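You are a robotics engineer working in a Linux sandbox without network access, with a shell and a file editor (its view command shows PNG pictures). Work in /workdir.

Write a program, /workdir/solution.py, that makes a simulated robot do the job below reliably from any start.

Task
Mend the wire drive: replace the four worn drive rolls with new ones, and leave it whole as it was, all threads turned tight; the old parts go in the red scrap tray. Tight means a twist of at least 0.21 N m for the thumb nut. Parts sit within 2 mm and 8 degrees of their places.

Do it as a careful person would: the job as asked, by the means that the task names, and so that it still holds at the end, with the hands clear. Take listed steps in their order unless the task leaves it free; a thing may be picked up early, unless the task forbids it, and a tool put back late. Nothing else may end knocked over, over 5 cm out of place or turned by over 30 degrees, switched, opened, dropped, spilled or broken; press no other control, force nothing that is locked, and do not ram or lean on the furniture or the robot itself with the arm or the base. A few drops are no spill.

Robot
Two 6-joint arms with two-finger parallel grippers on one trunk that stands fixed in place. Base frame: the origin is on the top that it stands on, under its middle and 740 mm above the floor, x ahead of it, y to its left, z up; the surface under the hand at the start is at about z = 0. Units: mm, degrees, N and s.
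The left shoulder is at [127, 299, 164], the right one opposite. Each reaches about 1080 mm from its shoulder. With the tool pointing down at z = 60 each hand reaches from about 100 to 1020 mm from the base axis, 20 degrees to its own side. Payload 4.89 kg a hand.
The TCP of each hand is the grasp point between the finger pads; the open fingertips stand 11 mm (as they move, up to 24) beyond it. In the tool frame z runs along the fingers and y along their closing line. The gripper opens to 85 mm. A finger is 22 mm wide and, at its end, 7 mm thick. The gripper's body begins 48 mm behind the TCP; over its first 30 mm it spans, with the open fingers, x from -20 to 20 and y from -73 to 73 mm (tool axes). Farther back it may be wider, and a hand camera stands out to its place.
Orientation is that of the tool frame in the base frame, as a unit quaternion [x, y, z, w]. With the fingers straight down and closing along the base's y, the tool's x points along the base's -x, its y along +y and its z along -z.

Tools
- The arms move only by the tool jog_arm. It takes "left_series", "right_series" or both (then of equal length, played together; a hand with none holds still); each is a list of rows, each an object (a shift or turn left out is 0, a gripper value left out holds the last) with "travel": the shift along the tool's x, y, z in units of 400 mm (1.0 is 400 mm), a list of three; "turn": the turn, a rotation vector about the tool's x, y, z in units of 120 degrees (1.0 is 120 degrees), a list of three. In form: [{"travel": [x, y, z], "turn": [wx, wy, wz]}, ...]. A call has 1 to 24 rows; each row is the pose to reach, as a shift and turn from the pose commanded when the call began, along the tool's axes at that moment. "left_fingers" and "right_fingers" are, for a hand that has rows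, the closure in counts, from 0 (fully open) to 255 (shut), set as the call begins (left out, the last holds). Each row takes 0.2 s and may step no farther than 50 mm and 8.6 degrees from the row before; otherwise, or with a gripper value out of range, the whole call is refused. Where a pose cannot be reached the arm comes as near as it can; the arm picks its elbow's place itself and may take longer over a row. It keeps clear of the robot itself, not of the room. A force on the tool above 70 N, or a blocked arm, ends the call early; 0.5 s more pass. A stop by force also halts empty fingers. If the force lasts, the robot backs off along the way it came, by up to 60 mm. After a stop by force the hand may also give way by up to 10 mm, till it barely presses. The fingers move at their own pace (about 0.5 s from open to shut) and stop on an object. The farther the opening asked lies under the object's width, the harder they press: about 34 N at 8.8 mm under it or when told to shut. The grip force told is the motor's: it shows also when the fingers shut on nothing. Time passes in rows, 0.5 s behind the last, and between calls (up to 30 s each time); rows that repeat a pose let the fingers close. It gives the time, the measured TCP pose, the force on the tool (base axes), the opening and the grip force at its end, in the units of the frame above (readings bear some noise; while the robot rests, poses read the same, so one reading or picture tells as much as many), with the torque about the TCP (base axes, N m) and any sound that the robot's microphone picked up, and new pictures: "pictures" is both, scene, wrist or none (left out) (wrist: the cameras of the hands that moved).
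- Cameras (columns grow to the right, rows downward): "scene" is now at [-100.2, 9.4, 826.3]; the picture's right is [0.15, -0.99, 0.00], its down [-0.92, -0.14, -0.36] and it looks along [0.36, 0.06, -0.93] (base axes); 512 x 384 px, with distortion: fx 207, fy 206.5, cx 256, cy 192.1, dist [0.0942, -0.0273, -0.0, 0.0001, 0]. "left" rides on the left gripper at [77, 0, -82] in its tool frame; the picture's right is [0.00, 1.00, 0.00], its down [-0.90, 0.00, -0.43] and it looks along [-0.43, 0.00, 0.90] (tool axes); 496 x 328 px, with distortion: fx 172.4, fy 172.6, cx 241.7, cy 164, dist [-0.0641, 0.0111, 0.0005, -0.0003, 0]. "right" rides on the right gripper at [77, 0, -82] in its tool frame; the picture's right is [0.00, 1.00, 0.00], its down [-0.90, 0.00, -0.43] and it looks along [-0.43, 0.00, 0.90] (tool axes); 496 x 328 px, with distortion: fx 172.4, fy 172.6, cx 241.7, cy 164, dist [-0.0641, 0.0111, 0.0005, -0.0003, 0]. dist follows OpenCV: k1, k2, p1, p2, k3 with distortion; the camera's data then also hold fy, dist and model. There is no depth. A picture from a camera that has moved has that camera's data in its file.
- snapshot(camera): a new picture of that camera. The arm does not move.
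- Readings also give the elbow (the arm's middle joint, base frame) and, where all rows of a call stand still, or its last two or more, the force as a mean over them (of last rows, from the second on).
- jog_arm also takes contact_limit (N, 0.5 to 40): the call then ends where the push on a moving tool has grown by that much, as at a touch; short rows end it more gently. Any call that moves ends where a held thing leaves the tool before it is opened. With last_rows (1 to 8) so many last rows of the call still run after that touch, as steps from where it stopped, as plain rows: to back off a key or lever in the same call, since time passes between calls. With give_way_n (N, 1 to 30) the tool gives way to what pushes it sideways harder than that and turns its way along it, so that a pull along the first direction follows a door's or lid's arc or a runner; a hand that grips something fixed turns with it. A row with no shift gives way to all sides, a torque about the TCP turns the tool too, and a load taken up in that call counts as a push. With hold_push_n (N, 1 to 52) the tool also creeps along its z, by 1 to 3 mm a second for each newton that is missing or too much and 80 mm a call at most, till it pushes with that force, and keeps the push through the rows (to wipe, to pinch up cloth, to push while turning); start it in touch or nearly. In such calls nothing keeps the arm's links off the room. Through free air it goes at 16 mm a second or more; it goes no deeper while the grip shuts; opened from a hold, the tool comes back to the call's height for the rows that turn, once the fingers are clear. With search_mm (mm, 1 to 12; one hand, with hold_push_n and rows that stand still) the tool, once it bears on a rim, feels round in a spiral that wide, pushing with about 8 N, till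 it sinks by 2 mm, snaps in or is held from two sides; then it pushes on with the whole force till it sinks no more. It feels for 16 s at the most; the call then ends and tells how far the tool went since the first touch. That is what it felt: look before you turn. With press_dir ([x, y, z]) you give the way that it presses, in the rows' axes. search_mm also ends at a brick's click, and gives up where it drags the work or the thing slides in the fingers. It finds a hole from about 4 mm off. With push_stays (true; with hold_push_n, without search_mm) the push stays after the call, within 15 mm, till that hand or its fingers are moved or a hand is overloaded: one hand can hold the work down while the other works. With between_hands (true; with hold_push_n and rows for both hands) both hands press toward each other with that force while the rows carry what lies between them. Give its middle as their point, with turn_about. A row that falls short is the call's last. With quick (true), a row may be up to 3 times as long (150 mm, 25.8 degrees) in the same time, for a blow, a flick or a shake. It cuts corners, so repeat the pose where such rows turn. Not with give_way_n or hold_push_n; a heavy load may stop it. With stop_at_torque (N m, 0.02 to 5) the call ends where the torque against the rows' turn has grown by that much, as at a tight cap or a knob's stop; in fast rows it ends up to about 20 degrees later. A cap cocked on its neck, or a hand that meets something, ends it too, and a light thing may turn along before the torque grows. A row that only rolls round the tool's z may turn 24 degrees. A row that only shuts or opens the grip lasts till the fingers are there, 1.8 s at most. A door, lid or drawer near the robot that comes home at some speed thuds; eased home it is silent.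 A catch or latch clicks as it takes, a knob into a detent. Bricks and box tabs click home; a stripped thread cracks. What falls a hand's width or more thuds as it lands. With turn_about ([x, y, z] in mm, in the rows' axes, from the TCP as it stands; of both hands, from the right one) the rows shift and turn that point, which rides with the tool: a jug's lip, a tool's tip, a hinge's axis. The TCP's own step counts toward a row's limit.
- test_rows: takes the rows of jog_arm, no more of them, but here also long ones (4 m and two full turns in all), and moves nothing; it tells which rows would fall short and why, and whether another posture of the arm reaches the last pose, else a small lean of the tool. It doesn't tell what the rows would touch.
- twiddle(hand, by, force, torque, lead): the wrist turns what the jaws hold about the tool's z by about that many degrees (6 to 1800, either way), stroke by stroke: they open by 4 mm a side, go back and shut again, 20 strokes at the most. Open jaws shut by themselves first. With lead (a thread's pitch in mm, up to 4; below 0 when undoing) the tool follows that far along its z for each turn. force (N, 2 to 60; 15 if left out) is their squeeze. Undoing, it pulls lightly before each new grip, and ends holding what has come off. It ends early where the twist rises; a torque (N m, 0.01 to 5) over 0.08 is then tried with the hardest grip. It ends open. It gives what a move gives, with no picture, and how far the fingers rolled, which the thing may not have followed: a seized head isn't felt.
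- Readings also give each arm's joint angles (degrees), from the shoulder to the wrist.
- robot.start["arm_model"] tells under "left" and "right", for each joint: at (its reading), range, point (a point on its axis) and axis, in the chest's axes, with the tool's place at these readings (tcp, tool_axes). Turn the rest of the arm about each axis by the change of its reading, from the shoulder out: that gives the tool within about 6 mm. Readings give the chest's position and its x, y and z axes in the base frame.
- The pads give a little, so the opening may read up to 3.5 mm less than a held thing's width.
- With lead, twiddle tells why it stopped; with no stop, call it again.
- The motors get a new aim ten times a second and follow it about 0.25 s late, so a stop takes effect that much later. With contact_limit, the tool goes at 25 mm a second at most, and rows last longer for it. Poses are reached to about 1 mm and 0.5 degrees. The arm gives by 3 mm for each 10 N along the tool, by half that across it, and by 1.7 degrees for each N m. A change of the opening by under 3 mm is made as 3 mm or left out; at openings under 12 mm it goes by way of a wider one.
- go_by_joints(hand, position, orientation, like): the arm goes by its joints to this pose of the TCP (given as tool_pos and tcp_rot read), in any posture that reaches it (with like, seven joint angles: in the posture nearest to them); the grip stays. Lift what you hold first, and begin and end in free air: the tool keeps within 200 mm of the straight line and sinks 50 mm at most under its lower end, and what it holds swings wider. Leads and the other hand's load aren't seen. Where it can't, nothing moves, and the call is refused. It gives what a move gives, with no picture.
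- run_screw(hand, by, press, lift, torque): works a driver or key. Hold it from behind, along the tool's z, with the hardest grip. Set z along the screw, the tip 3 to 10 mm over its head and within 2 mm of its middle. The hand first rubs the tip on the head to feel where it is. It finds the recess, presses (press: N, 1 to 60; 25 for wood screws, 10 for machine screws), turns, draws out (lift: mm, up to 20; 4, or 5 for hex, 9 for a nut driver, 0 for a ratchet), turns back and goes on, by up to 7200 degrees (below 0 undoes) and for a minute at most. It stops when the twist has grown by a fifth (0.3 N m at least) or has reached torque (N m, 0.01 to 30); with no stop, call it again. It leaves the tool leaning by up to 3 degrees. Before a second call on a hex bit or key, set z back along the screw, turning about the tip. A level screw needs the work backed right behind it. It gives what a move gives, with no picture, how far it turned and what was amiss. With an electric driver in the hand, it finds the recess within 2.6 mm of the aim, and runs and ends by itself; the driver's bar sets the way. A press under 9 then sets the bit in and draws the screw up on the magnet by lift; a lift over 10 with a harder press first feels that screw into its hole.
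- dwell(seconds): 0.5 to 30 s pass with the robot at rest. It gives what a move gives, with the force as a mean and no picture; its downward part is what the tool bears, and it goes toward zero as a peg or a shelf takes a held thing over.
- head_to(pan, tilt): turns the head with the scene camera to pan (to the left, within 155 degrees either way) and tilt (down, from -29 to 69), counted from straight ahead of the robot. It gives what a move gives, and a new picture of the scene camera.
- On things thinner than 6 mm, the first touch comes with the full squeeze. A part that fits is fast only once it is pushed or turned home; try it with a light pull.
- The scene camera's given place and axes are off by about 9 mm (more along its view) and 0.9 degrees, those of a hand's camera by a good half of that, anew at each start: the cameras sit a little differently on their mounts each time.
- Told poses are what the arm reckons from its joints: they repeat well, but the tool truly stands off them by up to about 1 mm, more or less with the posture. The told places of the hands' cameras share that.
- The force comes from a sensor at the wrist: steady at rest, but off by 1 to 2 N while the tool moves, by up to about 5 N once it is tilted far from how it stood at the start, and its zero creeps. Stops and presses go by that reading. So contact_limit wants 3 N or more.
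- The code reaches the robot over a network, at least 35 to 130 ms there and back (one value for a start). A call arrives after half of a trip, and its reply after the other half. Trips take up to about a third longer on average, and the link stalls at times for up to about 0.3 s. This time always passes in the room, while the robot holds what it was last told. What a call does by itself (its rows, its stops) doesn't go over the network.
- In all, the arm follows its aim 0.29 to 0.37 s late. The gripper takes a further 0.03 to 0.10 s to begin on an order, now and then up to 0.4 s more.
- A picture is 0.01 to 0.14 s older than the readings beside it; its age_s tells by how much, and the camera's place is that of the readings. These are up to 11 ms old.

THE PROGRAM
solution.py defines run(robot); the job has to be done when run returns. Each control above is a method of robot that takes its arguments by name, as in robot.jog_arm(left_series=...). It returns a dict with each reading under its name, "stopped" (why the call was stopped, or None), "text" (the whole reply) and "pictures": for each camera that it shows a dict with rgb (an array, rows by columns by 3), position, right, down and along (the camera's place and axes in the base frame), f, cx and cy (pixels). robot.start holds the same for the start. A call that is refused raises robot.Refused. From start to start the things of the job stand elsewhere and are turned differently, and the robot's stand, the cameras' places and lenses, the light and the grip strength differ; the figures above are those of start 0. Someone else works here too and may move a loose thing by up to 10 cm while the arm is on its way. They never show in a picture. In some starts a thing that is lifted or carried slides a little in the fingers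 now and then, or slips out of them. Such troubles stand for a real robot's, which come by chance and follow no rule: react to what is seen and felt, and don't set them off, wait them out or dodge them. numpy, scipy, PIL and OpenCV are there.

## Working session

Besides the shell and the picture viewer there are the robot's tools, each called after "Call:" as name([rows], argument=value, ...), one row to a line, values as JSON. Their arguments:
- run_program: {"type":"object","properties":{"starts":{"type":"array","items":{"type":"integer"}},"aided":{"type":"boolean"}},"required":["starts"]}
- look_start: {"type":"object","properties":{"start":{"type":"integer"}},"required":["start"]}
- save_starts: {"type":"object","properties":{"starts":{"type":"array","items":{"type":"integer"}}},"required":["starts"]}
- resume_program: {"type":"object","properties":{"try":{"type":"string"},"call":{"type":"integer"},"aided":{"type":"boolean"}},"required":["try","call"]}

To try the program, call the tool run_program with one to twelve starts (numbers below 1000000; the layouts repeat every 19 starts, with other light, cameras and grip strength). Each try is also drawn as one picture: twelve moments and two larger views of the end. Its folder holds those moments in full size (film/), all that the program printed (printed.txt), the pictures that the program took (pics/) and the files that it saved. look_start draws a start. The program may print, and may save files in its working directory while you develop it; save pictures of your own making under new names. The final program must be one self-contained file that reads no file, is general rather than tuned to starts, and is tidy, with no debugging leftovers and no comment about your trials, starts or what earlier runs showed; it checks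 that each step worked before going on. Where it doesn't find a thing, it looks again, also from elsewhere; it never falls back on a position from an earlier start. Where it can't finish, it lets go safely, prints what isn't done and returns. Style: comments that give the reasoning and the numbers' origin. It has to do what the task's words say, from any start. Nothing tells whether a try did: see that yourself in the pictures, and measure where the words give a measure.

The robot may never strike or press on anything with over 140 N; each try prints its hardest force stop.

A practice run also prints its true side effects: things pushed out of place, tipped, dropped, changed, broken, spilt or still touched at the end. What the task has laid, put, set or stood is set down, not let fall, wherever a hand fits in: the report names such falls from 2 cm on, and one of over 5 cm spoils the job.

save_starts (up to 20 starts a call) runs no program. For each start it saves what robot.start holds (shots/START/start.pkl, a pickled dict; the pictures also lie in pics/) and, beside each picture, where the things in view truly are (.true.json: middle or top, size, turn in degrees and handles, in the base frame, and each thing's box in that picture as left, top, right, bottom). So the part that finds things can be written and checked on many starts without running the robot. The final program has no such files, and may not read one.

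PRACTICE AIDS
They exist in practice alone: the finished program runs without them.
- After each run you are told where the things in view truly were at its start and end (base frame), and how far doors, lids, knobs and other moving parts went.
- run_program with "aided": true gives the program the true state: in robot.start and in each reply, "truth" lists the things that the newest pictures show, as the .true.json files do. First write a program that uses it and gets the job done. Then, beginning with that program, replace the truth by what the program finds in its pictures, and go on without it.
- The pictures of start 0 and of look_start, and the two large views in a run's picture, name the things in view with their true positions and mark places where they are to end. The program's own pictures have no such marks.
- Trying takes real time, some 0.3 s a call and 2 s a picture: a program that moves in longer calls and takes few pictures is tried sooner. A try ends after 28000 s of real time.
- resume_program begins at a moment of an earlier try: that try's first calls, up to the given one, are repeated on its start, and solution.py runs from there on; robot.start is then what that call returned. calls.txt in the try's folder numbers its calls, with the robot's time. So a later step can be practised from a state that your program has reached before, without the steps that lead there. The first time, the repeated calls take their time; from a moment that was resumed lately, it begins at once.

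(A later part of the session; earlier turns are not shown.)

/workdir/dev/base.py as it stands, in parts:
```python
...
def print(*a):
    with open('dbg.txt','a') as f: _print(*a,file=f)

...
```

```bash
cd /workdir && cat src/a_head.py src/c_hand.py
```

```text
"""Mend the wire drive: nuts off, plate off, worn rolls into the tray, new rolls on, plate and nuts back.

Units are mm, degrees, N and N m, in the robot's base frame.
"""
import cv2
import numpy as np
from scipy import ndimage
from scipy.optimize import least_squares
from scipy.spatial.transform import Rotation

# The arms, from robot.start["arm_model"]: link lengths, and the steps from the wrist to the TCP.
UPPER_ARM, FOREARM, SHOULDER_Z = 425., 392., 164.
WRIST_ASIDE, WRIST_AHEAD, WRIST_DROP = 134., 100., 242.
CAMERA_ASIDE = 77.
FINGERS_DOWN = np.diag([-1., 1., -1.])


class Trouble(Exception):
    """A step did not work out."""


class Slipped(Trouble):
    """The held thing has left the fingers."""


def unit(angle):
    return np.array([np.cos(np.radians(angle)), np.sin(np.radians(angle))])


def bearing(vector):
    return np.degrees(np.arctan2(vector[1], vector[0]))


def wrap(angle, period=360.):
    return (angle + period / 2) % period - period / 2


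def turned(rotvec):
    return cv2.Rodrigues(np.radians(np.asarray(rotvec, float)))[0]


def tool_axes(yaw, tilt=0.):
    """Fingers down, camera looking towards yaw; tilt swings the fingers forward about their closing line."""
    return turned([0, 0, yaw]) @ turned([0, -tilt, 0]) @ FINGERS_DOWN


def finger_reach(width):
    """How far the fingertips stand beyond the TCP: they swing on 57 mm links, 11 mm when open, 24 at most."""
    return np.sqrt(57. ** 2 - (width / 2 - 5.5) ** 2) - 32.8


class Hand:
    """One arm. It keeps the commanded pose, since the rows of jog_arm count from there."""

    def __init__(self, robot, side):
        self.robot, self.side = robot, side
        self.sign = 1 if side == "left" else -1
        self.base = np.array(robot.start["arm_model"][side]["point"][0][:2])
        self.mount = np.zeros(6)
        self.read(robot.start)
        self.sync()

    def read(self, reply):
        self.reply = reply
        self.pos = np.array(reply[self.side + "_tool_pos"])
        self.axes = Rotation.from_quat(reply[self.side + "_tcp_rot"]).as_matrix()
        self.width = reply[self.side + "_grip_width"]
        self.twist = reply[self.side + "_ft_torque"][2]
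        joints = reply[self.side + "_joint angles"]
        # The wrist turns almost a full circle, so the joints decide on which lap the yaw is.
        lap = self.sign * (joints[6] - joints[0])
        self.yaw = lap + wrap(bearing(self.axes[:, 1]) - 90 - lap)
        self.tilt = np.degrees(np.arctan2(-self.axes[2, 0], -self.axes[2, 2]))

    def sync(self):
        self.aim, self.aim_axes = self.pos.copy(), self.axes
        self.aim_yaw = self.yaw
        self.aim_tilt = self.tilt if abs(self.tilt) > 3 else 0.

    def play(self, poses, width=None, **options):
        """Run through poses (position, yaw, tilt). True if the stop asked for in the options ended it."""
        for first in range(0, len(poses), 24):
            part = poses[first:first + 24]
            options[self.side + "_series"] = self.rows(part)
            if width is not None:
                options[self.side + "_fingers"] = int(round(255 - 3 * width))
            self.read(self.robot.jog_arm(**options))
            why = self.reply["stopped"]
            if why or "out of reach" in self.reply["text"]:
                self.sync()
                if why and "asked" in why:
                    return True
                raise Trouble(f"the {self.side} arm fell short: {why or 'out of reach'}")
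            self.aim, self.aim_yaw, self.aim_tilt = part[-1]
            self.aim_axes = tool_axes(self.aim_yaw, self.aim_tilt)
        return False

    def rows(self, poses):
        back = self.aim_axes.T
        return [{"travel": (back @ (pos - self.aim) / 400).tolist(),
                 "turn": (Rotation.from_matrix(back @ tool_axes(yaw, tilt)).as_rotvec(degrees=True) / 120).tolist()}
                for pos, yaw, tilt in poses]

    def move(self, pos, yaw=None, tilt=None, step=45., **options):
        start = (self.aim, self.aim_yaw, self.aim_tilt)
        goal = (np.array(pos, float), self.aim_yaw if yaw is None else yaw, self.aim_tilt if tilt is None else tilt)
        return self.play(line(start, goal, step) + [goal], **options)

    def posture(self, pos):
        """Heading of the arm's plane, and the leans of upper arm and forearm from upright, fingers down at pos."""
        away = pos[:2] - self.base
        ahead = np.sqrt(max(away @ away - WRIST_ASIDE ** 2, 0.))
        heading = bearing(away) + self.sign * bearing([ahead, WRIST_ASIDE])
        wrist = np.array([pos[2] + WRIST_DROP - SHOULDER_Z, ahead - WRIST_AHEAD])
        span = np.linalg.norm(wrist)
        cosine = (UPPER_ARM ** 2 + span ** 2 - FOREARM ** 2) / (2 * UPPER_ARM * span)
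        upper = bearing(wrist) - np.degrees(np.arccos(np.clip(cosine, -1, 1)))
        return np.array([heading, upper, bearing(wrist - UPPER_ARM * unit(upper)) % 360])

    def joints(self, posture):
        """Where elbow, wrist and TCP are in a posture."""
        heading, upper, fore = posture
        elbow = UPPER_ARM * unit(upper)
        wrist = elbow + FOREARM * unit(fore)
        points = np.array([[*(self.base + ahead * unit(heading)), SHOULDER_Z + up]
                           for up, ahead in (elbow, wrist, wrist + [-WRIST_DROP, WRIST_AHEAD])])
        points[2, :2] += WRIST_ASIDE * unit(heading - 90 * self.sign)
        return points

    def swing(self, posture, yaw):
        """Go to a posture evenly in the joints, so that the elbow never leans out farther than at either end."""
        start = self.posture(self.aim)
        # Five degrees a row keep the hand under the 50 mm that a row may step.
        count = int(max(np.linalg.norm(posture - start) / 5., abs(yaw - self.aim_yaw) / 7)) + 1
        self.play([(self.joints(start + (posture - start) * t)[2], self.aim_yaw + (yaw - self.aim_yaw) * t, 0.)
                   for t in np.linspace(0, 1, count + 1)[1:]])

    def park(self):
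        """Stand upright over the base, then turn the shoulder to the back, clear of the other arm and the wall."""
        for heading in (self.posture(self.aim)[0], -90. * self.sign):
            self.swing(np.array([heading, -4., 16.]), heading)

    def unpark(self):
        heading = -30. * self.sign
        self.swing(np.array([heading, -4., 16.]), heading)
        self.swing(np.array([heading, -8., 80.]), 0.)


def line(start, goal, step=45.):
    """Poses from start to goal within the 50 mm and 8.6 degrees that a row may step."""
    turn = np.hypot(goal[1] - start[1], goal[2] - start[2])
    count = int(max(np.linalg.norm(goal[0] - start[0]) / step, turn / 7.5)) + 1
    return [tuple(a + (b - a) * t for a, b in zip(start, goal)) for t in np.linspace(0, 1, count + 1)[1:]]
```

```bash
cd /workdir && cat dev/cam.py dev/mont.py dev/cal0.py dev/e10.py summ.py
```

```text
import numpy as np, cv2, pickle
from scipy.spatial.transform import Rotation as Rot
class View:
    def __init__(s,pic,mount=np.zeros(6)):
        s.pic=pic; s.rgb=np.asarray(pic['rgb'],np.float32)
        A=np.column_stack([pic['right'],pic['down'],pic['along']]); u,_,vt=np.linalg.svd(A); A=u@vt
        s.c=np.asarray(pic['position'],float)+A@mount[:3]; s.A=A@Rot.from_rotvec(np.radians(mount[3:])).as_matrix()
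        s.f=np.array([pic['f'],pic.get('fy',pic['f'])]); s.o=np.array([pic['cx'],pic['cy']]); s.k=np.asarray(pic.get('dist',np.zeros(5)),float)
    def px(s,P):
        q=(np.asarray(P,float)-s.c)@s.A; x,y=q[...,0]/q[...,2],q[...,1]/q[...,2]; r=x*x+y*y; k1,k2,p1,p2,k3=s.k
        g=1+r*(k1+r*(k2+r*k3))
        return np.stack([x*g+2*p1*x*y+p2*(r+2*x*x), y*g+p1*(r+2*y*y)+2*p2*x*y],-1)*s.f+s.o
    def ortho(s,c,z,hx,hy,res):
        X,Y=np.meshgrid(c[0]-np.arange(-hx,hx,res),c[1]-np.arange(-hy,hy,res),indexing='ij')
        uv=s.px(np.stack([X,Y,0*X+z],-1)).astype(np.float32)
        return cv2.remap(s.rgb,uv[...,0],uv[...,1],cv2.INTER_CUBIC)
def box(x0,x1,y0,y1,z0,z1):
    E=[]
    for z in (z0,z1): E+=[((x0,y0,z),(x1,y0,z)),((x1,y0,z),(x1,y1,z)),((x1,y1,z),(x0,y1,z)),((x0,y1,z),(x0,y0,z))]
    E+=[((x,y,z0),(x,y,z1)) for x in (x0,x1) for y in (y0,y1)]
    return [np.linspace(a,b,20) for a,b in E]
def circ(x,y,z,r,n=48,a0=0):
    t=np.linspace(0,2*np.pi,n+1)+a0; return [np.stack([x+r*np.cos(t),y+r*np.sin(t),0*t+z],-1)]
def draw(v,lines,off=0,S=3,col=(0,255,0),im=None,gain=1.):
    if im is None: im=np.clip(cv2.resize(v.rgb*gain,None,fx=S,fy=S,interpolation=cv2.INTER_CUBIC),0,255).astype(np.uint8)
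    for L in lines:
        uv=(v.px(L+off)+.5)*S-.5
        if np.abs(uv).max()<1e4: cv2.polylines(im,[np.round(uv*16).astype(np.int32)],False,col,1,cv2.LINE_AA,4)
    return im
import sys,glob,numpy as np
from PIL import Image, ImageDraw
def mont(files,cols,scale,rot,out,crop=None):
    ims=[]
    for f in files:
        im=Image.open(f).convert('RGB')
        if crop: im=im.crop(crop)
        if rot: im=im.rotate(180)
        im=im.resize((int(im.width*scale),int(im.height*scale)),Image.LANCZOS)
        ImageDraw.Draw(im).text((3,3),f.split('/')[-1],fill=(0,255,0))
        ims.append(im)
    w=max(i.width for i in ims);h=max(i.height for i in ims)
    M=Image.new('RGB',(w*cols,h*((len(ims)+cols-1)//cols)))
    for k,i in enumerate(ims): M.paste(i,(k%cols*w,k//cols*h))
    M.save(out)
if __name__=='__main__':
    d,cols,scale,rot=sys.argv[1],int(sys.argv[2]),float(sys.argv[3]),int(sys.argv[4])
    crop=None; a=sys.argv[5:]
    if a and ',' in a[0]: crop=tuple(map(int,a[0].split(','))); a=a[1:]
    files=[f for n in a for f in sorted(glob.glob(f'{d}/pics/{n.zfill(3) if n.isdigit() else n}*.png'))]
    mont(files,cols,scale,rot,'v/a.png',crop)
import sys; sys.path.insert(0,'dev')
from cam import *
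from scipy.optimize import least_squares
from scipy.ndimage import map_coordinates, gaussian_filter1d
np.set_printoptions(precision=3,suppress=True,linewidth=200)
L=pickle.load(open('runs/002_start0/log.pkl','rb'))[7:13]+pickle.load(open('runs/004_start0/log.pkl','rb'))[:11]
L=[l for l in L if l['tag'] not in('nut down',)]; del L[3]
def outline(c,pose):
    P=[];N=[]
    for n,h,l in [((1,0),28,108),((-1,0),28,108),((0,1),108,28),((0,-1),108,28)]:
        n=np.array([*n,0.]); t=np.array([-n[1],n[0],0])
        z=87 if (c-[*pose[:2],0])@n>h else 95
        for u in np.arange(-l+3,l-2,2.): P.append(n*h+t*u+[0,0,z]); N.append(n)
    return np.array(P),np.array(N)
x=np.r_[np.zeros(6),250,120,0,0]
def W(P,x): return Rot.from_euler('z',x[8],degrees=True).apply(P)+[x[6],x[7],0]
for reach in (12,8,4,3,3):
    obs=[]
    for l in L:
        v=View(l['pic'],x[:6]); P,N=outline(v.c,x[6:8]); uv=v.px(W(P,x)); T=np.cross(N,[0,0,1]); t=v.px(W(P+T*.1,x))-uv; n=t[:,::-1]*[1,-1]; n/=np.linalg.norm(n,axis=1)[:,None]
        n*=np.sign(((v.px(W(P+N*.1,x))-uv)*n).sum(1))[:,None]
        ch=v.rgb[...,0]-1.3*v.rgb[...,1]
        s=np.arange(-reach-2,reach+2.01,.25); q=uv[:,None]+n[:,None]*s[None,:,None]
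        pr=map_coordinates(ch,[q[...,1],q[...,0]],order=1,cval=np.nan)
        g=-gaussian_filter1d(pr,4,axis=1,order=1)*4; ok=np.isfinite(g).all(1); g=np.nan_to_num(g)
        k=g[:,8:-8].argmax(1)+8; i=np.arange(len(k)); a,b,c=g[i,k-1],g[i,k],g[i,k+1]
        ok&=(b>8)&(b>=a)&(b>=c); d=s[k]+.125*(a-c)/np.minimum(a-2*b+c,-1e-6)
        obs.append((l['pic'],P[ok],(uv+n*d[:,None])[ok],n[ok]))
    def res(x): return [((View(p,x[:6]).px(W(P,x))-u)*n).sum(1)+x[9] for p,P,u,n in obs]
    x=least_squares(lambda x:np.concatenate(res(x)),x,loss='cauchy',f_scale=reach/10).x
    print(x)
print([(len(r),round(np.median(np.abs(r)),2)) for r in res(x)])
np.save('dev/mount0.npy',x)
import pickle
LOG=[]
def dbg(*a):
    with open('dbg.txt','a') as f: print(*a,file=f)
def snap(a,tag):
    r=a.robot.snapshot(camera=a.side); LOG.append(dict(tag=tag,side=a.side,pic=r['pictures'][a.side],mp=a.pos,mR=a.axes,w=a.width,truth=r.get('truth'))); pickle.dump(LOG,open('log.pkl','wb'))
def go(a,p,yaw,**k):
    try: a.move(p,yaw,**k); return True
    except Trouble as e: dbg('SHORT',p,yaw,e,[l for l in a.reply['text'].split('\n') if 'reach' in l]); return False
def run(robot):
    H=dict(left=Hand(robot,'left'),right=Hand(robot,'right'))
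    for a in H.values(): a.park()
    r=robot.head_to(pan=0,tilt=66); LOG.append(dict(tag='scene',side='scene',pic=r['pictures']['scene'],truth=r['truth']))
    T=r['truth']; X,Y=[t for t in T if t['name']=='keeper plate'][0]['centre'][:2]
    rolls=[t['centre'][:2] for t in T if t['name']=='new drive roll']
    tray=[t for t in T if t['name']=='red scrap tray' and 'centre' in t]
    for s,sg in (('left',1),('right',-1)):
        a=H[s]; a.unpark()
        if Y==120 and X==300 and s=='right':
            for yaw in (0,90):
                go(a,[150,0,640],yaw); r=robot.head_to(pan=0,tilt=20); LOG.append(dict(tag='self',side='scene',pic=r['pictures']['scene'],mp=a.pos,mR=a.axes,w=a.width))
        go(a,[X+77,Y,330],0); snap(a,'high')
        for yaw,cy,z in [(0,0,230),(0,0,150),(90*sg,-60*sg,150),(-90*sg,60*sg,150),(-180*sg,0,150)]:
            go(a,[X+77*np.cos(np.radians(yaw)),Y+cy+77*np.sin(np.radians(yaw)),z],yaw); snap(a,'cal')
        go(a,[X+50,Y,330],0)
        if s=='right':
          for p,yaw in [((300,Y+220,330),0),((300,Y-150,330),0),((420,Y+100,330),0)]:
            go(a,p,yaw); snap(a,'survey')
        go(a,[X,Y,200],0)
        if tray and s=='left':
            c=tray[0]['centre']; go(a,[c[0]+50,c[1],150],0); snap(a,'tray'); go(a,[X,Y,200],0)
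        for c in rolls:
            rr=np.hypot(c[0]-60,c[1]-420*sg)
            if (s=='left' and rr>270 and a.joints(a.posture(np.r_[c,150]))[0,1]<Y+535) or (s=='right' and c[0]<330 and rr<860):
                yaw=0 if c[0]>230 else (-90*sg)
                if go(a,[*c,150],yaw,width=56): snap(a,'roll high')
                if go(a,[*c,75],yaw): snap(a,'roll low')
                go(a,[*c,150],yaw); go(a,[X,Y,200],0)
        if Y==120 and X==300:
            for ang in ([10,-30,-60] if s=='left' else [30,80]):
                for rr in ([170,190,210,230,250] if abs(ang)<=60 else [700,730,880,900,915]):
                    for yaw in (-90,0,90):
                        c=a.base+rr*unit(ang)
                        t=robot.test_rows(**{s+'_series':a.rows([(np.r_[c,150],yaw,0),(np.r_[c,23],yaw,0)])})
                        dbg('T',s,ang,rr,yaw,{k:v for k,v in t.items() if k not in('truth','pictures','stopped')} if (ang,rr,yaw) in[(10,170,0),(10,250,0)] else t['text'].replace('\n','|'))
        if s=='left': a.swing(np.array([-30,-8,80.]),0); a.park()
import pickle,json,sys
for s in map(int,sys.argv[1:]):
    d=pickle.load(open(f'shots/{s}/start.pkl','rb'))
    T={}
    for c in ['scene','left','right']:
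        for t in json.load(open(f'shots/{s}/pics/000_{c}.true.json'))['things']:
            if 'centre' in t: T[(t['name'],tuple(t['centre']))]=t
    print('==',s,'L',d['left_tool_pos'],'R',d['right_tool_pos'],d['head pan, tilt'],d['chest position'], d['pictures']['left']['f'], d['pictures']['scene']['f'],d['pictures']['left']['rgb'].shape)
    for (n,c),t in sorted(T.items()):
        if n!='worn drive roll': print('  ',n,c,t['size'],t['yaw'])
    print('   worn',[c for (n,c) in T if n=='worn drive roll'])
```

```bash
cd /workdir && python summ.py $(seq 0 18) | grep -v -e 'thumb nut' -e 'worn \[' | cut -c1-200 | head -230
```

```text
== 0 L [394.0, 452.8, 330.1] R [386.2, 45.1, 326.4] [8.9, 68.7] [0.1, 0.0, 163.9] 172.4 207.0 (328, 496, 3)
   keeper plate (250.0, 120.0, 91.0) [216.0, 56.0, 8.0] -90.0
   leaflet (516.0, 205.0, 133.0) [420.0, 193.0, 265.0] -95.0
   new drive roll (107.0, 124.0, 6.0) [40.0, 40.0, 12.0] -97.0
   new drive roll (141.0, 250.0, 6.0) [40.0, 40.0, 12.0] -27.0
   new drive roll (197.0, 342.0, 6.0) [40.0, 40.0, 12.0] -4.0
   new drive roll (297.0, 377.0, 6.0) [40.0, 40.0, 12.0] -66.0
   red scrap tray (183.0, -111.0, 15.0) [130.0, 170.0, 30.0] -93.0
== 1 L [536.1, 567.7, 379.9] R [387.7, -20.8, 371.4] [9.9, 67.0] [0.1, 0.2, 163.9] 172.4 193.5 (328, 496, 3)
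   keeper plate (250.0, 70.0, 91.0) [216.0, 56.0, 8.0] -90.0
   leaflet (553.0, 18.0, 133.0) [420.0, 193.0, 265.0] -98.0
   new drive roll (108.0, 80.0, 6.0) [40.0, 40.0, 12.0] 176.0
   new drive roll (197.0, 337.0, 6.0) [40.0, 40.0, 12.0] 61.0
   new drive roll (275.0, 242.0, 6.0) [40.0, 40.0, 12.0] 112.0
   new drive roll (370.0, 340.0, 6.0) [40.0, 40.0, 12.0] 108.0
   red scrap tray (199.0, -157.0, 15.0) [130.0, 170.0, 30.0] -56.0
== 2 L [474.5, 420.5, 316.1] R [463.2, -103.1, 392.7] [17.4, 56.1] [0.1, -0.1, 164.1] 172.4 228.8 (328, 496, 3)
   keeper plate (300.0, 70.0, 91.0) [216.0, 56.0, 8.0] -90.0
   leaflet (563.0, 4.0, 133.0) [420.0, 193.0, 265.0] -85.0
   new drive roll (179.0, 159.0, 6.0) [40.0, 40.0, 12.0] 89.0
   new drive roll (198.0, 262.0, 6.0) [40.0, 40.0, 12.0] -127.0
   new drive roll (287.0, 304.0, 6.0) [40.0, 40.0, 12.0] -165.0
   new drive roll (450.0, 327.0, 6.0) [40.0, 40.0, 12.0] 68.0
   red scrap tray (307.0, -184.0, 15.0) [130.0, 170.0, 30.0] -109.0
== 3 L [570.8, 410.2, 350.8] R [555.0, -81.9, 369.3] [4.6, 66.5] [0.1, -0.2, 163.9] 172.4 247.0 (328, 496, 3)
   corner block (482.0, -355.0, 22.0) [74.0, 74.0, 36.0] -90.0
   keeper plate (300.0, 70.0, 91.0) [216.0, 56.0, 8.0] -90.0
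   leaflet (563.0, 123.0, 133.0) [420.0, 193.0, 265.0] -79.0
   new drive roll (119.0, 151.0, 6.0) [40.0, 40.0, 12.0] -176.0
   new drive roll (161.0, 69.0, 6.0) [40.0, 40.0, 12.0] -85.0
   new drive roll (321.0, 291.0, 6.0) [40.0, 40.0, 12.0] 99.0
   new drive roll (387.0, 348.0, 6.0) [40.0, 40.0, 12.0] -67.0
== 4 L [544.2, 135.7, 296.3] R [606.5, -317.9, 317.1] [-5.1, 66.1] [-0.1, 0.0, 163.8] 172.4 248.9 (328, 496, 3)
   corner block (377.0, -455.0, 22.0) [74.0, 74.0, 36.0] -90.0
   corner block (482.0, -560.0, 22.0) [74.0, 74.0, 36.0] -90.0
   corner block (482.0, -455.0, 22.0) [74.0, 74.0, 36.0] -90.0
   keeper plate (300.0, -30.0, 91.0) [216.0, 56.0, 8.0] -90.0
   leaflet (584.0, -109.0, 133.0) [420.0, 193.0, 265.0] -92.0
   new drive roll (135.0, -14.0, 6.0) [40.0, 40.0, 12.0] 65.0
   new drive roll (147.0, 252.0, 6.0) [40.0, 40.0, 12.0] -21.0
   new drive roll (197.0, -86.0, 6.0) [40.0, 40.0, 12.0] 125.0
   new drive roll (285.0, 220.0, 6.0) [40.0, 40.0, 12.0] 169.0
   red scrap tray (341.0, -280.0, 15.0) [130.0, 170.0, 30.0] -76.0
   stop pin (290.0, -424.0, 30.0) [24.0, 24.0, 52.0] 90.0
== 5 L [461.6, 110.7, 366.6] R [627.1, -405.5, 347.4] [0.7, 64.8] [0.1, -0.1, 164.2] 172.4 254.2 (328, 496, 3)
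   corner block (377.0, -455.0, 22.0) [74.0, 74.0, 36.0] -90.0
   corner block (482.0, -560.0, 22.0) [74.0, 74.0, 36.0] -90.0
   corner block (482.0, -455.0, 22.0) [74.0, 74.0, 36.0] -90.0
   keeper plate (300.0, -30.0, 91.0) [216.0, 56.0, 8.0] -90.0
   leaflet (577.0, -139.0, 133.0) [420.0, 193.0, 265.0] -93.0
   new drive roll (156.0, 224.0, 6.0) [40.0, 40.0, 12.0] -99.0
   new drive roll (178.0, 82.0, 6.0) [40.0, 40.0, 12.0] 82.0
   new drive roll (215.0, -38.0, 6.0) [40.0, 40.0, 12.0] -71.0
   new drive roll (403.0, 153.0, 6.0) [40.0, 40.0, 12.0] 111.0
== 6 L [429.0, 562.4, 322.8] R [388.4, -11.8, 380.5] [13.5, 63.0] [0.1, -0.1, 164.0] 172.4 226.9 (328, 496, 3)
   keeper plate (300.0, 120.0, 91.0) [216.0, 56.0, 8.0] -90.0
   leaflet (528.0, 110.0, 133.0) [420.0, 193.0, 265.0] -87.0
   new drive roll (129.0, 166.0, 6.0) [40.0, 40.0, 12.0] -122.0
   new drive roll (296.0, 447.0, 6.0) [40.0, 40.0, 12.0] 170.0
   new drive roll (335.0, 303.0, 6.0) [40.0, 40.0, 12.0] -90.0
   new drive roll (490.0, 385.0, 6.0) [40.0, 40.0, 12.0] -150.0
   red scrap tray (254.0, -97.0, 15.0) [130.0, 170.0, 30.0] -78.0
   stop pin (290.0, -274.0, 30.0) [24.0, 24.0, 52.0] 90.0
== 7 L [546.7, 126.6, 290.3] R [515.3, -222.1, 366.3] [-14.0, 67.0] [-0.1, -0.1, 163.8] 172.4 225.4 (328, 496, 3)
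   corner block (377.0, -455.0, 22.0) [74.0, 74.0, 36.0] -90.0
   corner block (482.0, -455.0, 22.0) [74.0, 74.0, 36.0] -90.0
   keeper plate (300.0, -30.0, 91.0) [216.0, 56.0, 8.0] -90.0
   leaflet (599.0, -71.0, 133.0) [420.0, 193.0, 265.0] -94.0
   new drive roll (107.0, 39.0, 6.0) [40.0, 40.0, 12.0] -125.0
   new drive roll (329.0, 203.0, 6.0) [40.0, 40.0, 12.0] -1.0
   new drive roll (436.0, 142.0, 6.0) [40.0, 40.0, 12.0] 179.0
   new drive roll (446.0, 71.0, 6.0) [40.0, 40.0, 12.0] -146.0
   red scrap tray (311.0, -261.0, 15.0) [130.0, 170.0, 30.0] -116.0
== 8 L [498.9, 384.1, 289.2] R [388.2, -2.3, 352.4] [8.1, 61.0] [-0.0, 0.1, 164.0] 172.4 247.4 (328, 496, 3)
   keeper plate (300.0, 120.0, 91.0) [216.0, 56.0, 8.0] -90.0
   leaflet (571.0, 0.0, 133.0) [420.0, 193.0, 265.0] -94.0
   new drive roll (146.0, 151.0, 6.0) [40.0, 40.0, 12.0] -98.0
   new drive roll (185.0, 72.0, 6.0) [40.0, 40.0, 12.0] 50.0
   new drive roll (384.0, 301.0, 6.0) [40.0, 40.0, 12.0] -105.0
   new drive roll (385.0, 386.0, 6.0) [40.0, 40.0, 12.0] -116.0
   red scrap tray (302.0, -94.0, 15.0) [130.0, 170.0, 30.0] -98.0
   stop pin (290.0, -274.0, 30.0) [24.0, 24.0, 52.0] 90.0
== 9 L [468.6, 625.8, 310.8] R [473.6, 39.8, 386.7] [18.5, 64.3] [-0.1, -0.1, 164.0] 172.4 228.1 (328, 496, 3)
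   keeper plate (250.0, 120.0, 91.0) [216.0, 56.0, 8.0] -90.0
   leaflet (534.0, 115.0, 133.0) [420.0, 193.0, 265.0] -89.0
   new drive roll (145.0, 124.0, 6.0) [40.0, 40.0, 12.0] 68.0
   new drive roll (153.0, 317.0, 6.0) [40.0, 40.0, 12.0] -37.0
   new drive roll (326.0, 294.0, 6.0) [40.0, 40.0, 12.0] -159.0
   new drive roll (335.0, 403.0, 6.0) [40.0, 40.0, 12.0] 26.0
   red scrap tray (318.0, -131.0, 15.0) [130.0, 170.0, 30.0] -88.0
== 10 L [452.1, 332.6, 380.1] R [555.7, -76.8, 347.4] [6.2, 65.8] [0.2, 0.1, 164.0] 172.4 218.4 (328, 496, 3)
   corner block (482.0, -355.0, 22.0) [74.0, 74.0, 36.0] -90.0
   keeper plate (300.0, 70.0, 91.0) [216.0, 56.0, 8.0] -90.0
   leaflet (615.0, 118.0, 133.0) [420.0, 193.0, 265.0] -93.0
   new drive roll (96.0, 251.0, 6.0) [40.0, 40.0, 12.0] -46.0
   new drive roll (199.0, 80.0, 6.0) [40.0, 40.0, 12.0] -41.0
   new drive roll (323.0, 367.0, 6.0) [40.0, 40.0, 12.0] 45.0
   new drive roll (462.0, 157.0, 6.0) [40.0, 40.0, 12.0] -119.0
   red scrap tray (282.0, -153.0, 15.0) [130.0, 170.0, 30.0] -82.0
== 11 L [611.4, 185.2, 313.7] R [497.4, -259.4, 382.8] [-11.3, 60.6] [0.0, -0.0, 164.0] 172.4 185.0 (328, 496, 3)
   corner block (377.0, -455.0, 22.0) [74.0, 74.0, 36.0] -90.0
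   corner block (482.0, -455.0, 22.0) [74.0, 74.0, 36.0] -90.0
   keeper plate (300.0, -30.0, 91.0) [216.0, 56.0, 8.0] -90.0
   leaflet (590.0, -93.0, 133.0) [420.0, 193.0, 265.0] -97.0
   new drive roll (148.0, 234.0, 6.0) [40.0, 40.0, 12.0] -163.0
   new drive roll (165.0, 7.0, 6.0) [40.0, 40.0, 12.0] -178.0
   new drive roll (280.0, 196.0, 6.0) [40.0, 40.0, 12.0] -97.0
   new drive roll (374.0, 197.0, 6.0) [40.0, 40.0, 12.0] 115.0
   stop pin (290.0, -424.0, 30.0) [24.0, 24.0, 52.0] 90.0
== 12 L [585.0, 485.2, 319.0] R [387.9, -23.9, 372.0] [8.3, 66.8] [-0.2, -0.1, 164.2] 172.4 241.7 (328, 496, 3)
   keeper plate (250.0, 70.0, 91.0) [216.0, 56.0, 8.0] -90.0
   leaflet (547.0, 177.0, 133.0) [420.0, 193.0, 265.0] -98.0
   new drive roll (114.0, 82.0, 6.0) [40.0, 40.0, 12.0] -23.0
   new drive roll (195.0, 337.0, 6.0) [40.0, 40.0, 12.0] 30.0
   new drive roll (292.0, 282.0, 6.0) [40.0, 40.0, 12.0] 80.0
   new drive roll (370.0, 318.0, 6.0) [40.0, 40.0, 12.0] -104.0
   red scrap tray (204.0, -170.0, 15.0) [130.0, 170.0, 30.0] -100.0
== 13 L [408.1, 617.5, 387.0] R [473.5, 39.4, 386.7] [9.8, 65.2] [-0.0, 0.2, 164.1] 172.4 204.3 (328, 496, 3)
   keeper plate (250.0, 120.0, 91.0) [216.0, 56.0, 8.0] -90.0
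   leaflet (561.0, 245.0, 133.0) [420.0, 193.0, 265.0] -94.0
   new drive roll (104.0, 298.0, 6.0) [40.0, 40.0, 12.0] 170.0
   new drive roll (122.0, 219.0, 6.0) [40.0, 40.0, 12.0] -159.0
   new drive roll (213.0, 310.0, 6.0) [40.0, 40.0, 12.0] -86.0
   new drive roll (230.0, 413.0, 6.0) [40.0, 40.0, 12.0] -149.0
== 14 L [516.3, 474.0, 329.1] R [555.1, -82.2, 313.4] [-2.8, 65.8] [0.1, 0.1, 164.1] 172.4 197.7 (328, 496, 3)
   corner block (377.0, -355.0, 22.0) [74.0, 74.0, 36.0] -90.0
   corner block (482.0, -355.0, 22.0) [74.0, 74.0, 36.0] -90.0
   keeper plate (300.0, 70.0, 91.0) [216.0, 56.0, 8.0] -90.0
   leaflet (627.0, 3.0, 133.0) [420.0, 193.0, 265.0] -88.0
   new drive roll (147.0, 232.0, 6.0) [40.0, 40.0, 12.0] -168.0
   new drive roll (386.0, 301.0, 6.0) [40.0, 40.0, 12.0] 144.0
   new drive roll (499.0, 265.0, 6.0) [40.0, 40.0, 12.0] -46.0
   red scrap tray (260.0, -192.0, 15.0) [130.0, 170.0, 30.0] -74.0
== 15 L [546.0, 130.3, 361.2] R [620.7, -401.2, 320.0] [-9.9, 64.1] [0.0, 0.0, 163.9] 172.4 211.4 (328, 496, 3)
   corner block (377.0, -455.0, 22.0) [74.0, 74.0, 36.0] -90.0
   corner block (482.0, -560.0, 22.0) [74.0, 74.0, 36.0] -90.0
   corner block (482.0, -455.0, 22.0) [74.0, 74.0, 36.0] -90.0
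   keeper plate (300.0, -30.0, 91.0) [216.0, 56.0, 8.0] -90.0
   leaflet (603.0, -71.0, 133.0) [420.0, 193.0, 265.0] -89.0
   new drive roll (142.0, -62.0, 6.0) [40.0, 40.0, 12.0] -96.0
   new drive roll (350.0, 142.0, 6.0) [40.0, 40.0, 12.0] 151.0
   new drive roll (388.0, 251.0, 6.0) [40.0, 40.0, 12.0] 163.0
   new drive roll (514.0, 221.0, 6.0) [40.0, 40.0, 12.0] -81.0
== 16 L [461.3, 318.5, 370.3] R [619.2, -230.3, 320.3] [10.8, 67.4] [0.0, 0.0, 164.2] 172.4 240.3 (328, 496, 3)
   corner block (377.0, -405.0, 22.0) [74.0, 74.0, 36.0] -90.0
   corner block (482.0, -510.0, 22.0) [74.0, 74.0, 36.0] -90.0
   corner block (482.0, -405.0, 22.0) [74.0, 74.0, 36.0] -90.0
   keeper plate (300.0, 20.0, 91.0) [216.0, 56.0, 8.0] -90.0
   leaflet (604.0, 28.0, 133.0) [420.0, 193.0, 265.0] -91.0
   new drive roll (192.0, 241.0, 6.0) [40.0, 40.0, 12.0] -36.0
   new drive roll (271.0, 245.0, 6.0) [40.0, 40.0, 12.0] -165.0
   new drive roll (382.0, 210.0, 6.0) [40.0, 40.0, 12.0] 175.0
   new drive roll (435.0, 352.0, 6.0) [40.0, 40.0, 12.0] -33.0
== 17 L [527.9, 189.7, 349.3] R [494.9, -264.5, 349.6] [-18.4, 61.7] [0.0, -0.1, 163.9] 172.4 210.7 (328, 496, 3)
   corner block (377.0, -455.0, 22.0) [74.0, 74.0, 36.0] -90.0
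   corner block (482.0, -455.0, 22.0) [74.0, 74.0, 36.0] -90.0
   keeper plate (300.0, -30.0, 91.0) [216.0, 56.0, 8.0] -90.0
   leaflet (589.0, -114.0, 133.0) [420.0, 193.0, 265.0] -86.0
   new drive roll (110.0, 14.0, 6.0) [40.0, 40.0, 12.0] -163.0
   new drive roll (308.0, 158.0, 6.0) [40.0, 40.0, 12.0] -27.0
   new drive roll (418.0, 165.0, 6.0) [40.0, 40.0, 12.0] 56.0
   new drive roll (428.0, 247.0, 6.0) [40.0, 40.0, 12.0] 103.0
   stop pin (290.0, -424.0, 30.0) [24.0, 24.0, 52.0] 90.0
== 18 L [546.8, 126.1, 345.8] R [554.9, -347.0, 308.2] [-5.8, 63.0] [0.1, 0.1, 164.0] 172.4 248.5 (328, 496, 3)
   corner block (327.0, -610.0, 22.0) [74.0, 74.0, 36.0] -90.0
   corner block (327.0, -505.0, 22.0) [74.0, 74.0, 36.0] -90.0
   corner block (432.0, -610.0, 22.0) [74.0, 74.0, 36.0] -90.0
   corner block (432.0, -505.0, 22.0) [74.0, 74.0, 36.0] -90.0
   keeper plate (250.0, -80.0, 91.0) [216.0, 56.0, 8.0] -90.0
   leaflet (547.0, -111.0, 133.0) [420.0, 193.0, 265.0] -90.0
   new drive roll (142.0, 169.0, 6.0) [40.0, 40.0, 12.0] -30.0
   new drive roll (251.0, 187.0, 6.0) [40.0, 40.0, 12.0] -16.0
   new drive roll (293.0, 262.0, 6.0) [40.0, 40.0, 12.0] -63.0
   new drive roll (402.0, 180.0, 6.0) [40.0, 40.0, 12.0] 146.0
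   red scrap tray (260.0, -326.0, 15.0) [130.0, 170.0, 30.0] -113.0
```

```bash
cd /workdir && cut -c1-260 runs/011_start6/dbg.txt | head -100
```

```text
T left 10 170 -90 left hand would fall short: row 1, 2 (row 1: the arm would meet the robot's body; short by 94.0 mm and 25.0 degrees; no clear posture reaches the last pose from here; it does with the tool turned by [0.0, 30.0, 0.0] degrees about the base axe
T left 10 170 0 {'text': "left hand would fall short: row 1, 2 (row 1: the arm would meet the robot's body; short by 61.0 mm and 0.0 degrees; no clear posture reaches the last pose from here; it does with the tool turned by [-21.0, 21.0, 0.0] degrees about the
T left 10 170 90 left hand would fall short: row 1, 2 (row 1: the arm would meet the robot's body; short by 50.0 mm and 13.0 degrees; no clear posture reaches the last pose from here; it does with the tool turned by [-21.0, 21.0, 0.0] degrees about the base ax
T left 10 190 -90 left hand would fall short: row 1, 2 (row 1: the arm would meet the robot's body; short by 61.0 mm and 16.0 degrees; another posture of the arm reaches the last pose)
T left 10 190 0 left hand would fall short: row 1, 2 (row 1: the arm would meet the robot's body; short by 21.0 mm and 0.0 degrees; another posture of the arm reaches the last pose)
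T left 10 190 90 left hand would fall short: row 2 (row 2: the arm would meet the robot's body; short by 110.0 mm and 0.0 degrees; no clear posture reaches the last pose from here; it does with the tool turned by [-11.0, 11.0, 0.0] degrees about the base axes)
T left 10 210 -90 left hand would fall short: row 2 (row 2: the arm would meet the robot's body; short by 42.0 mm and 0.0 degrees; no clear posture reaches the last pose from here; it does with the tool turned by [0.0, 15.0, 0.0] degrees about the base axes)
T left 10 210 0 left hand would fall short: row 2 (row 2: the arm would meet the robot's body; short by 42.0 mm and 0.0 degrees; no clear posture reaches the last pose from here; it does with the tool turned by [-11.0, 11.0, 0.0] degrees about the base axes)
T left 10 210 90 left hand would fall short: row 2 (row 2: the arm would meet the robot's body; short by 42.0 mm and 0.0 degrees; no clear posture reaches the last pose from here; it does with the tool turned by [-11.0, 11.0, 0.0] degrees about the base axes)
T left 10 230 -90 left hand would fall short: row 2 (row 2: the arm would meet the robot's body; short by 26.0 mm and 0.0 degrees; no clear posture reaches the last pose from here; it does with the tool turned by [0.0, 15.0, 0.0] degrees about the base axes)
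T left 10 230 0 left hand would fall short: row 2 (row 2: the arm would meet the robot's body; short by 26.0 mm and 0.0 degrees; no clear posture reaches the last pose from here; it does with the tool turned by [-15.0, 0.0, 0.0] degrees about the base axes)
T left 10 230 90 left hand would fall short: row 2 (row 2: the arm would meet the robot's body; short by 26.0 mm and 0.0 degrees; no clear posture reaches the last pose from here; it does with the tool turned by [-15.0, 0.0, 0.0] degrees about the base axes)
T left 10 250 -90 left hand would fall short: row 2 (row 2: the arm would meet the robot's body; short by 4.0 mm and 0.0 degrees; no clear posture reaches the last pose from here; it does with the tool turned by [0.0, 15.0, 0.0] degrees about the base axes)
T left 10 250 0 {'text': "left hand would fall short: row 2 (row 2: the arm would meet the robot's body; short by 4.0 mm and 0.0 degrees; no clear posture reaches the last pose from here; it does with the tool turned by [-15.0, 0.0, 0.0] degrees about the base
T left 10 250 90 left hand would fall short: row 2 (row 2: the arm would meet the robot's body; short by 4.0 mm and 0.0 degrees; no clear posture reaches the last pose from here; it does with the tool turned by [-15.0, 0.0, 0.0] degrees about the base axes)
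T left -30 170 -90 left hand would fall short: row 1, 2 (row 1: the arm would meet the robot's body; short by 35.0 mm and 13.0 degrees; no clear posture reaches the last pose from here; it does with the tool turned by [15.0, 0.0, 0.0] degrees about the base ax
T left -30 170 0 left hand would fall short: row 1, 2 (row 1: the arm would meet the robot's body; short by 20.0 mm and 0.0 degrees; no clear posture reaches the last pose from here; it does with the tool turned by [0.0, 30.0, 0.0] degrees about the base axes)
T left -30 170 90 left hand would fall short: row 1, 2 (row 1: the arm would meet the robot's body; short by 35.0 mm and 13.0 degrees; no clear posture reaches the last pose from here; it does with the tool turned by [15.0, 0.0, 0.0] degrees about the base axe
T left -30 190 -90 left hand would fall short: row 1, 2 (row 1: the arm would meet the robot's body; short by 14.0 mm and 5.0 degrees; another posture of the arm reaches the last pose)
T left -30 190 0 left hand would fall short: row 2 (row 2: the arm would meet the robot's body; short by 127.0 mm and 0.0 degrees; no clear posture reaches the last pose from here; it does with the tool turned by [11.0, 11.0, 0.0] degrees about the base axes)
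T left -30 190 90 left hand would fall short: row 1, 2 (row 1: the arm would meet the robot's body; short by 14.0 mm and 5.0 degrees; another posture of the arm reaches the last pose)
T left -30 210 -90 left hand would fall short: row 2 (row 2: the arm would meet the robot's body; short by 42.0 mm and 0.0 degrees; no clear posture reaches the last pose from here; it does with the tool turned by [0.0, 15.0, 0.0] degrees about the base axes)
T left -30 210 0 left hand would fall short: row 2 (row 2: the arm would meet the robot's body; short by 103.0 mm and 0.0 degrees; no clear posture reaches the last pose from here; it does with the tool turned by [0.0, 15.0, 0.0] degrees about the base axes)
T left -30 210 90 left hand would fall short: row 2 (row 2: the arm would meet the robot's body; short by 42.0 mm and 0.0 degrees; no clear posture reaches the last pose from here; it does with the tool turned by [0.0, 15.0, 0.0] degrees about the base axes)
T left -30 230 -90 left hand would fall short: row 2 (row 2: the arm would meet the robot's body; short by 26.0 mm and 0.0 degrees; no clear posture reaches the last pose from here; it does with the tool turned by [0.0, 15.0, 0.0] degrees about the base axes)
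T left -30 230 0 left hand would fall short: row 2 (row 2: the arm would meet the robot's body; short by 26.0 mm and 0.0 degrees; no clear posture reaches the last pose from here; it does with the tool turned by [-11.0, 11.0, 0.0] degrees about the base axes)
T left -30 230 90 left hand would fall short: row 2 (row 2: the arm would meet the robot's body; short by 26.0 mm and 0.0 degrees; no clear posture reaches the last pose from here; it does with the tool turned by [0.0, -15.0, 0.0] degrees about the base axes)
T left -30 250 -90 left hand would fall short: row 2 (row 2: the arm would meet the robot's body; short by 4.0 mm and 0.0 degrees; no clear posture reaches the last pose from here; it does with the tool turned by [0.0, 15.0, 0.0] degrees about the base axes)
T left -30 250 0 left hand would fall short: row 2 (row 2: the arm would meet the robot's body; short by 4.0 mm and 0.0 degrees; no clear posture reaches the last pose from here; it does with the tool turned by [-11.0, 11.0, 0.0] degrees about the base axes)
T left -30 250 90 left hand would fall short: row 2 (row 2: the arm would meet the robot's body; short by 4.0 mm and 0.0 degrees; no clear posture reaches the last pose from here; it does with the tool turned by [0.0, -15.0, 0.0] degrees about the base axes)
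T left -60 170 -90 left hand would fall short: row 1, 2 (row 1: the arm would meet the robot's body; short by 29.0 mm and 11.0 degrees; no clear posture reaches the last pose from here; it does with the tool turned by [11.0, -11.0, 0.0] degrees about the base 
T left -60 170 0 left hand would fall short: row 1, 2 (row 1: the arm would meet the robot's body; short by 17.0 mm and 0.0 degrees; no clear posture reaches the last pose from here; it does with the tool turned by [21.0, 21.0, 0.0] degrees about the base axes
T left -60 170 90 left hand would fall short: row 1, 2 (row 1: the arm would meet the robot's body; short by 30.0 mm and 12.0 degrees; no clear posture reaches the last pose from here; it does with the tool turned by [11.0, -11.0, 0.0] degrees about the base a
T left -60 190 -90 left hand would fall short: row 1, 2 (row 1: the arm would meet the robot's body; short by 10.0 mm and 4.0 degrees; another posture of the arm reaches the last pose)
T left -60 190 0 left hand would fall short: row 2 (row 2: the arm would meet the robot's body; short by 127.0 mm and 0.0 degrees; no clear posture reaches the last pose from here; it does with the tool turned by [11.0, 11.0, 0.0] degrees about the base axes)
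T left -60 190 90 left hand would fall short: row 1, 2 (row 1: the arm would meet the robot's body; short by 12.0 mm and 5.0 degrees; another posture of the arm reaches the last pose)
T left -60 210 -90 left hand would fall short: row 2 (row 2: the arm would meet the robot's body; short by 42.0 mm and 0.0 degrees; no clear posture reaches the last pose from here; it does with the tool turned by [0.0, 15.0, 0.0] degrees about the base axes)
T left -60 210 0 left hand would fall short: row 2 (row 2: the arm would meet the robot's body; short by 97.0 mm and 0.0 degrees; no clear posture reaches the last pose from here; it does with the tool turned by [11.0, 11.0, 0.0] degrees about the base axes)
T left -60 210 90 left hand would fall short: row 2 (row 2: the arm would meet the robot's body; short by 42.0 mm and 0.0 degrees; no clear posture reaches the last pose from here; it does with the tool turned by [0.0, -15.0, 0.0] degrees about the base axes)
T left -60 230 -90 left hand would fall short: row 2 (row 2: the arm would meet the robot's body; short by 26.0 mm and 0.0 degrees; no clear posture reaches the last pose from here; it does with the tool turned by [0.0, 15.0, 0.0] degrees about the base axes)
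T left -60 230 0 left hand would fall short: row 2 (row 2: the arm would meet the robot's body; short by 26.0 mm and 0.0 degrees; no clear posture reaches the last pose from here; it does with the tool turned by [0.0, 15.0, 0.0] degrees about the base axes)
T left -60 230 90 left hand would fall short: row 2 (row 2: the arm would meet the robot's body; short by 26.0 mm and 0.0 degrees; no clear posture reaches the last pose from here; it does with the tool turned by [0.0, -15.0, 0.0] degrees about the base axes)
T left -60 250 -90 left hand would fall short: row 2 (row 2: the arm would meet the robot's body; short by 4.0 mm and 0.0 degrees; no clear posture reaches the last pose from here; it does with the tool turned by [0.0, 15.0, 0.0] degrees about the base axes)
T left -60 250 0 left hand would fall short: row 2 (row 2: the arm would meet the robot's body; short by 4.0 mm and 0.0 degrees; no clear posture reaches the last pose from here; it does with the tool turned by [0.0, 15.0, 0.0] degrees about the base axes)
T left -60 250 90 left hand would fall short: row 2 (row 2: the arm would meet the robot's body; short by 4.0 mm and 0.0 degrees; no clear posture reaches the last pose from here; it does with the tool turned by [0.0, -15.0, 0.0] degrees about the base axes)
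T right 30 170 -90 right hand would fall short: row 1, 2 (row 1: the arm would meet the robot's body; short by 42.0 mm and 8.0 degrees; no clear posture reaches the last pose from here; it does with the tool turned by [-15.0, 0.0, 0.0] degrees about the base a
T right 30 170 0 right hand would fall short: row 1, 2 (row 1: the arm would meet the robot's body; short by 25.0 mm and 0.0 degrees; no clear posture reaches the last pose from here; it does with the tool turned by [-21.0, 21.0, 0.0] degrees about the base ax
T right 30 170 90 right hand would fall short: row 1, 2 (row 1: the arm would meet the robot's body; short by 41.0 mm and 8.0 degrees; no clear posture reaches the last pose from here; it does with the tool turned by [-15.0, 0.0, 0.0] degrees about the base ax
T right 30 190 -90 right hand would fall short: row 1, 2 (row 1: the arm would meet the robot's body; short by 16.0 mm and 3.0 degrees; another posture of the arm reaches the last pose)
T right 30 190 0 right hand would fall short: row 2 (row 2: the arm would meet the robot's body; short by 127.0 mm and 0.0 degrees; no clear posture reaches the last pose from here; it does with the tool turned by [-11.0, 11.0, 0.0] degrees about the base axes
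T right 30 190 90 right hand would fall short: row 1, 2 (row 1: the arm would meet the robot's body; short by 16.0 mm and 3.0 degrees; another posture of the arm reaches the last pose)
T right 30 210 -90 right hand would fall short: row 2 (row 2: the arm would meet the robot's body; short by 42.0 mm and 0.0 degrees; no clear posture reaches the last pose from here; it does with the tool turned by [0.0, 15.0, 0.0] degrees about the base axes)
T right 30 210 0 right hand would fall short: row 2 (row 2: the arm would meet the robot's body; short by 103.0 mm and 0.0 degrees; no clear posture reaches the last pose from here; it does with the tool turned by [-11.0, 11.0, 0.0] degrees about the base axes
T right 30 210 90 right hand would fall short: row 2 (row 2: the arm would meet the robot's body; short by 42.0 mm and 0.0 degrees; no clear posture reaches the last pose from here; it does with the tool turned by [-11.0, -11.0, 0.0] degrees about the base axe
T right 30 230 -90 right hand would fall short: row 2 (row 2: the arm would meet the robot's body; short by 26.0 mm and 0.0 degrees; no clear posture reaches the last pose from here; it does with the tool turned by [0.0, 15.0, 0.0] degrees about the base axes)
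T right 30 230 0 right hand would fall short: row 2 (row 2: the arm would meet the robot's body; short by 26.0 mm and 0.0 degrees; no clear posture reaches the last pose from here; it does with the tool turned by [-15.0, 0.0, 0.0] degrees about the base axes)
T right 30 230 90 right hand would fall short: row 2 (row 2: the arm would meet the robot's body; short by 26.0 mm and 0.0 degrees; no clear posture reaches the last pose from here; it does with the tool turned by [0.0, -15.0, 0.0] degrees about the base axes)
T right 30 250 -90 right hand would fall short: row 2 (row 2: the arm would meet the robot's body; short by 5.0 mm and 0.0 degrees; no clear posture reaches the last pose from here; it does with the tool turned by [0.0, 15.0, 0.0] degrees about the base axes)
T right 30 250 0 right hand would fall short: row 2 (row 2: the arm would meet the robot's body; short by 5.0 mm and 0.0 degrees; no clear posture reaches the last pose from here; it does with the tool turned by [-15.0, 0.0, 0.0] degrees about the base axes)
T right 30 250 90 right hand would fall short: row 2 (row 2: the arm would meet the robot's body; short by 5.0 mm and 0.0 degrees; no clear posture reaches the last pose from here; it does with the tool turned by [0.0, -15.0, 0.0] degrees about the base axes)
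T right 80 700 -90 every row is in reach
T right 80 700 0 every row is in reach
T right 80 700 90 every row is in reach
T right 80 730 -90 every row is in reach
T right 80 730 0 every row is in reach
T right 80 730 90 every row is in reach
T right 80 880 -90 right hand would fall short: row 2 (row 2: the arm would meet the robot's body; short by 28.0 mm and 0.0 degrees; no clear posture reaches the last pose from here; it does with the tool turned by [21.0, 21.0, 0.0] degrees about the base axes
T right 80 880 0 right hand would fall short: row 2 (row 2: the arm would meet the other arm; short by 83.0 mm and 0.0 degrees; no clear posture reaches the last pose from here; it does with the tool turned by [21.0, 21.0, 0.0] degrees about the base axes)
T right 80 880 90 right hand would fall short: row 2 (row 2: the arm would meet the robot's body; short by 29.0 mm and 0.0 degrees; no clear posture reaches the last pose from here; it does with the tool turned by [21.0, 21.0, 0.0] degrees about the base axes)
T right 80 900 -90 right hand would fall short: row 1, 2 (row 1: joint 3 at its end (1 is at the shoulder); short by 5.0 mm and 1.0 degrees; no clear posture reaches the last pose from here; it does with the tool turned by [21.0, 21.0, 0.0] degrees about the b
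T right 80 900 0 right hand would fall short: row 1, 2 (row 1: joint 3 at its end (1 is at the shoulder); short by 5.0 mm and 0.0 degrees; no clear posture reaches the last pose from here; it does with the tool turned by [21.0, 21.0, 0.0] degrees about the bas
T right 80 900 90 right hand would fall short: row 1, 2 (row 1: joint 3 at its end (1 is at the shoulder); short by 5.0 mm and 1.0 degrees; no clear posture reaches the last pose from here; it does with the tool turned by [21.0, 21.0, 0.0] degrees about the ba
T right 80 915 -90 right hand would fall short: row 1, 2 (row 1: joint 3 at its end (1 is at the shoulder); short by 22.0 mm and 5.0 degrees; another posture of the arm reaches the last pose)
T right 80 915 0 right hand would fall short: row 1, 2 (row 1: joint 3 at its end (1 is at the shoulder); short by 22.0 mm and 0.0 degrees; another posture of the arm reaches the last pose)
T right 80 915 90 right hand would fall short: row 1, 2 (row 1: joint 3 at its end (1 is at the shoulder); short by 22.0 mm and 5.0 degrees; another posture of the arm reaches the last pose)
```

```bash
cd /workdir && python -c "
import pickle
for s in ['011_start6','011_start13']:
  L=pickle.load(open(f'runs/{s}/log.pkl','rb'))
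  for i,l in enumerate(L): print(i,l['tag'],l['side'],l.get('mp'),l.get('w'))
"; ls runs/011_start6/pics | grep png | tr '\n' ' '
```

```text
0 scene scene None None
1 high left [376.6 119.5 331. ] 85.2
2 cal left [376.4 119.7 230.3] 85.2
3 cal left [377.1 119.5 150.7] 85.2
4 cal left [299.8 137.1 150.4] 85.2
5 cal left [299.9 103.  150.1] 85.2
6 cal left [222.6 120.  150.1] 85.2
7 roll high left [489.8 384.5 150.1] 56.4
8 roll low left [489.8 384.6  75.4] 56.4
9 roll high left [334.9 302.4 149.7] 56.4
10 roll low left [334.9 302.6  75.6] 56.4
11 self scene [ 1.498e+02 -3.000e-01  6.399e+02] 85.2
12 self scene [ 1.498e+02 -2.000e-01  6.397e+02] 85.2
13 high right [376.5 120.2 329.7] 85.2
14 cal right [376.9 119.5 230. ] 85.2
15 cal right [377.1 120.4 149.7] 85.2
16 cal right [300.2 102.9 150.2] 85.2
17 cal right [299.9 137.3 150. ] 85.2
18 cal right [222.3 119.6 150.2] 85.2
19 survey right [299.5 339.8 329.9] 85.2
20 survey right [299.4 -29.9 330. ] 85.2
21 survey right [419.6 220.3 329.3] 85.2
22 roll high right [128.8 166.3 150.3] 55.9
23 roll low right [128.4 166.2  75.2] 55.9
0 scene scene None None
1 high left [327.1 120.  329.9] 85.2
2 cal left [326.9 119.4 230.3] 85.2
3 cal left [326.5 119.9 150.1] 85.2
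4 cal left [249.4 136.9 149.6] 85.2
5 cal left [250.1 103.4 149.8] 85.2
6 cal left [172.4 120.2 149.9] 85.2
7 high right [326.6 119.4 330.4] 85.2
8 cal right [326.5 119.8 230.3] 85.2
9 cal right [326.4 119.1 150.5] 85.2
10 cal right [249.6 102.1 150.7] 85.2
11 cal right [249.8 136.1 149.7] 85.2
12 cal right [172.8 119.4 150. ] 85.2
13 survey right [299.6 339.1 329.7] 85.2
14 survey right [299.9 -30.6 330.4] 85.2
15 survey right [419.7 219.3 330. ] 85.2
16 roll high right [212.8 308.9 149.9] 56.1
17 roll low right [212.9 308.9  74.9] 56.1
18 roll high right [121.6 218.  149.6] 56.1
19 roll low right [121.6 218.3  75.1] 56.1
20 roll high right [229.6 412.1 149.5] 56.1
21 roll low right [229.3 412.3  74.8] 56.1
22 roll high right [103.3 297.5 150.4] 56.1
000_left.png 000_right.png 000_scene.png 008_scene.png 013_left.png 015_left.png 017_left.png 020_left.png 024_left.png 026_left.png 033_left.png 035_left.png 040_left.png 042_left.png 100_scene.png 102_scene.png 104_right.png 107_right.png 109_right.png 111_right.png 115_right.png 117_right.png 122_right.png 124_right.png 127_right.png 130_right.png 133_right.png 
```

```bash
cd /workdir && python dev/mont.py runs/011_start6 3 1.25 0 008 100 102 104 109 122 124 127 133 && cp v/a.png v/b.png
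```

```text
(no output)
```

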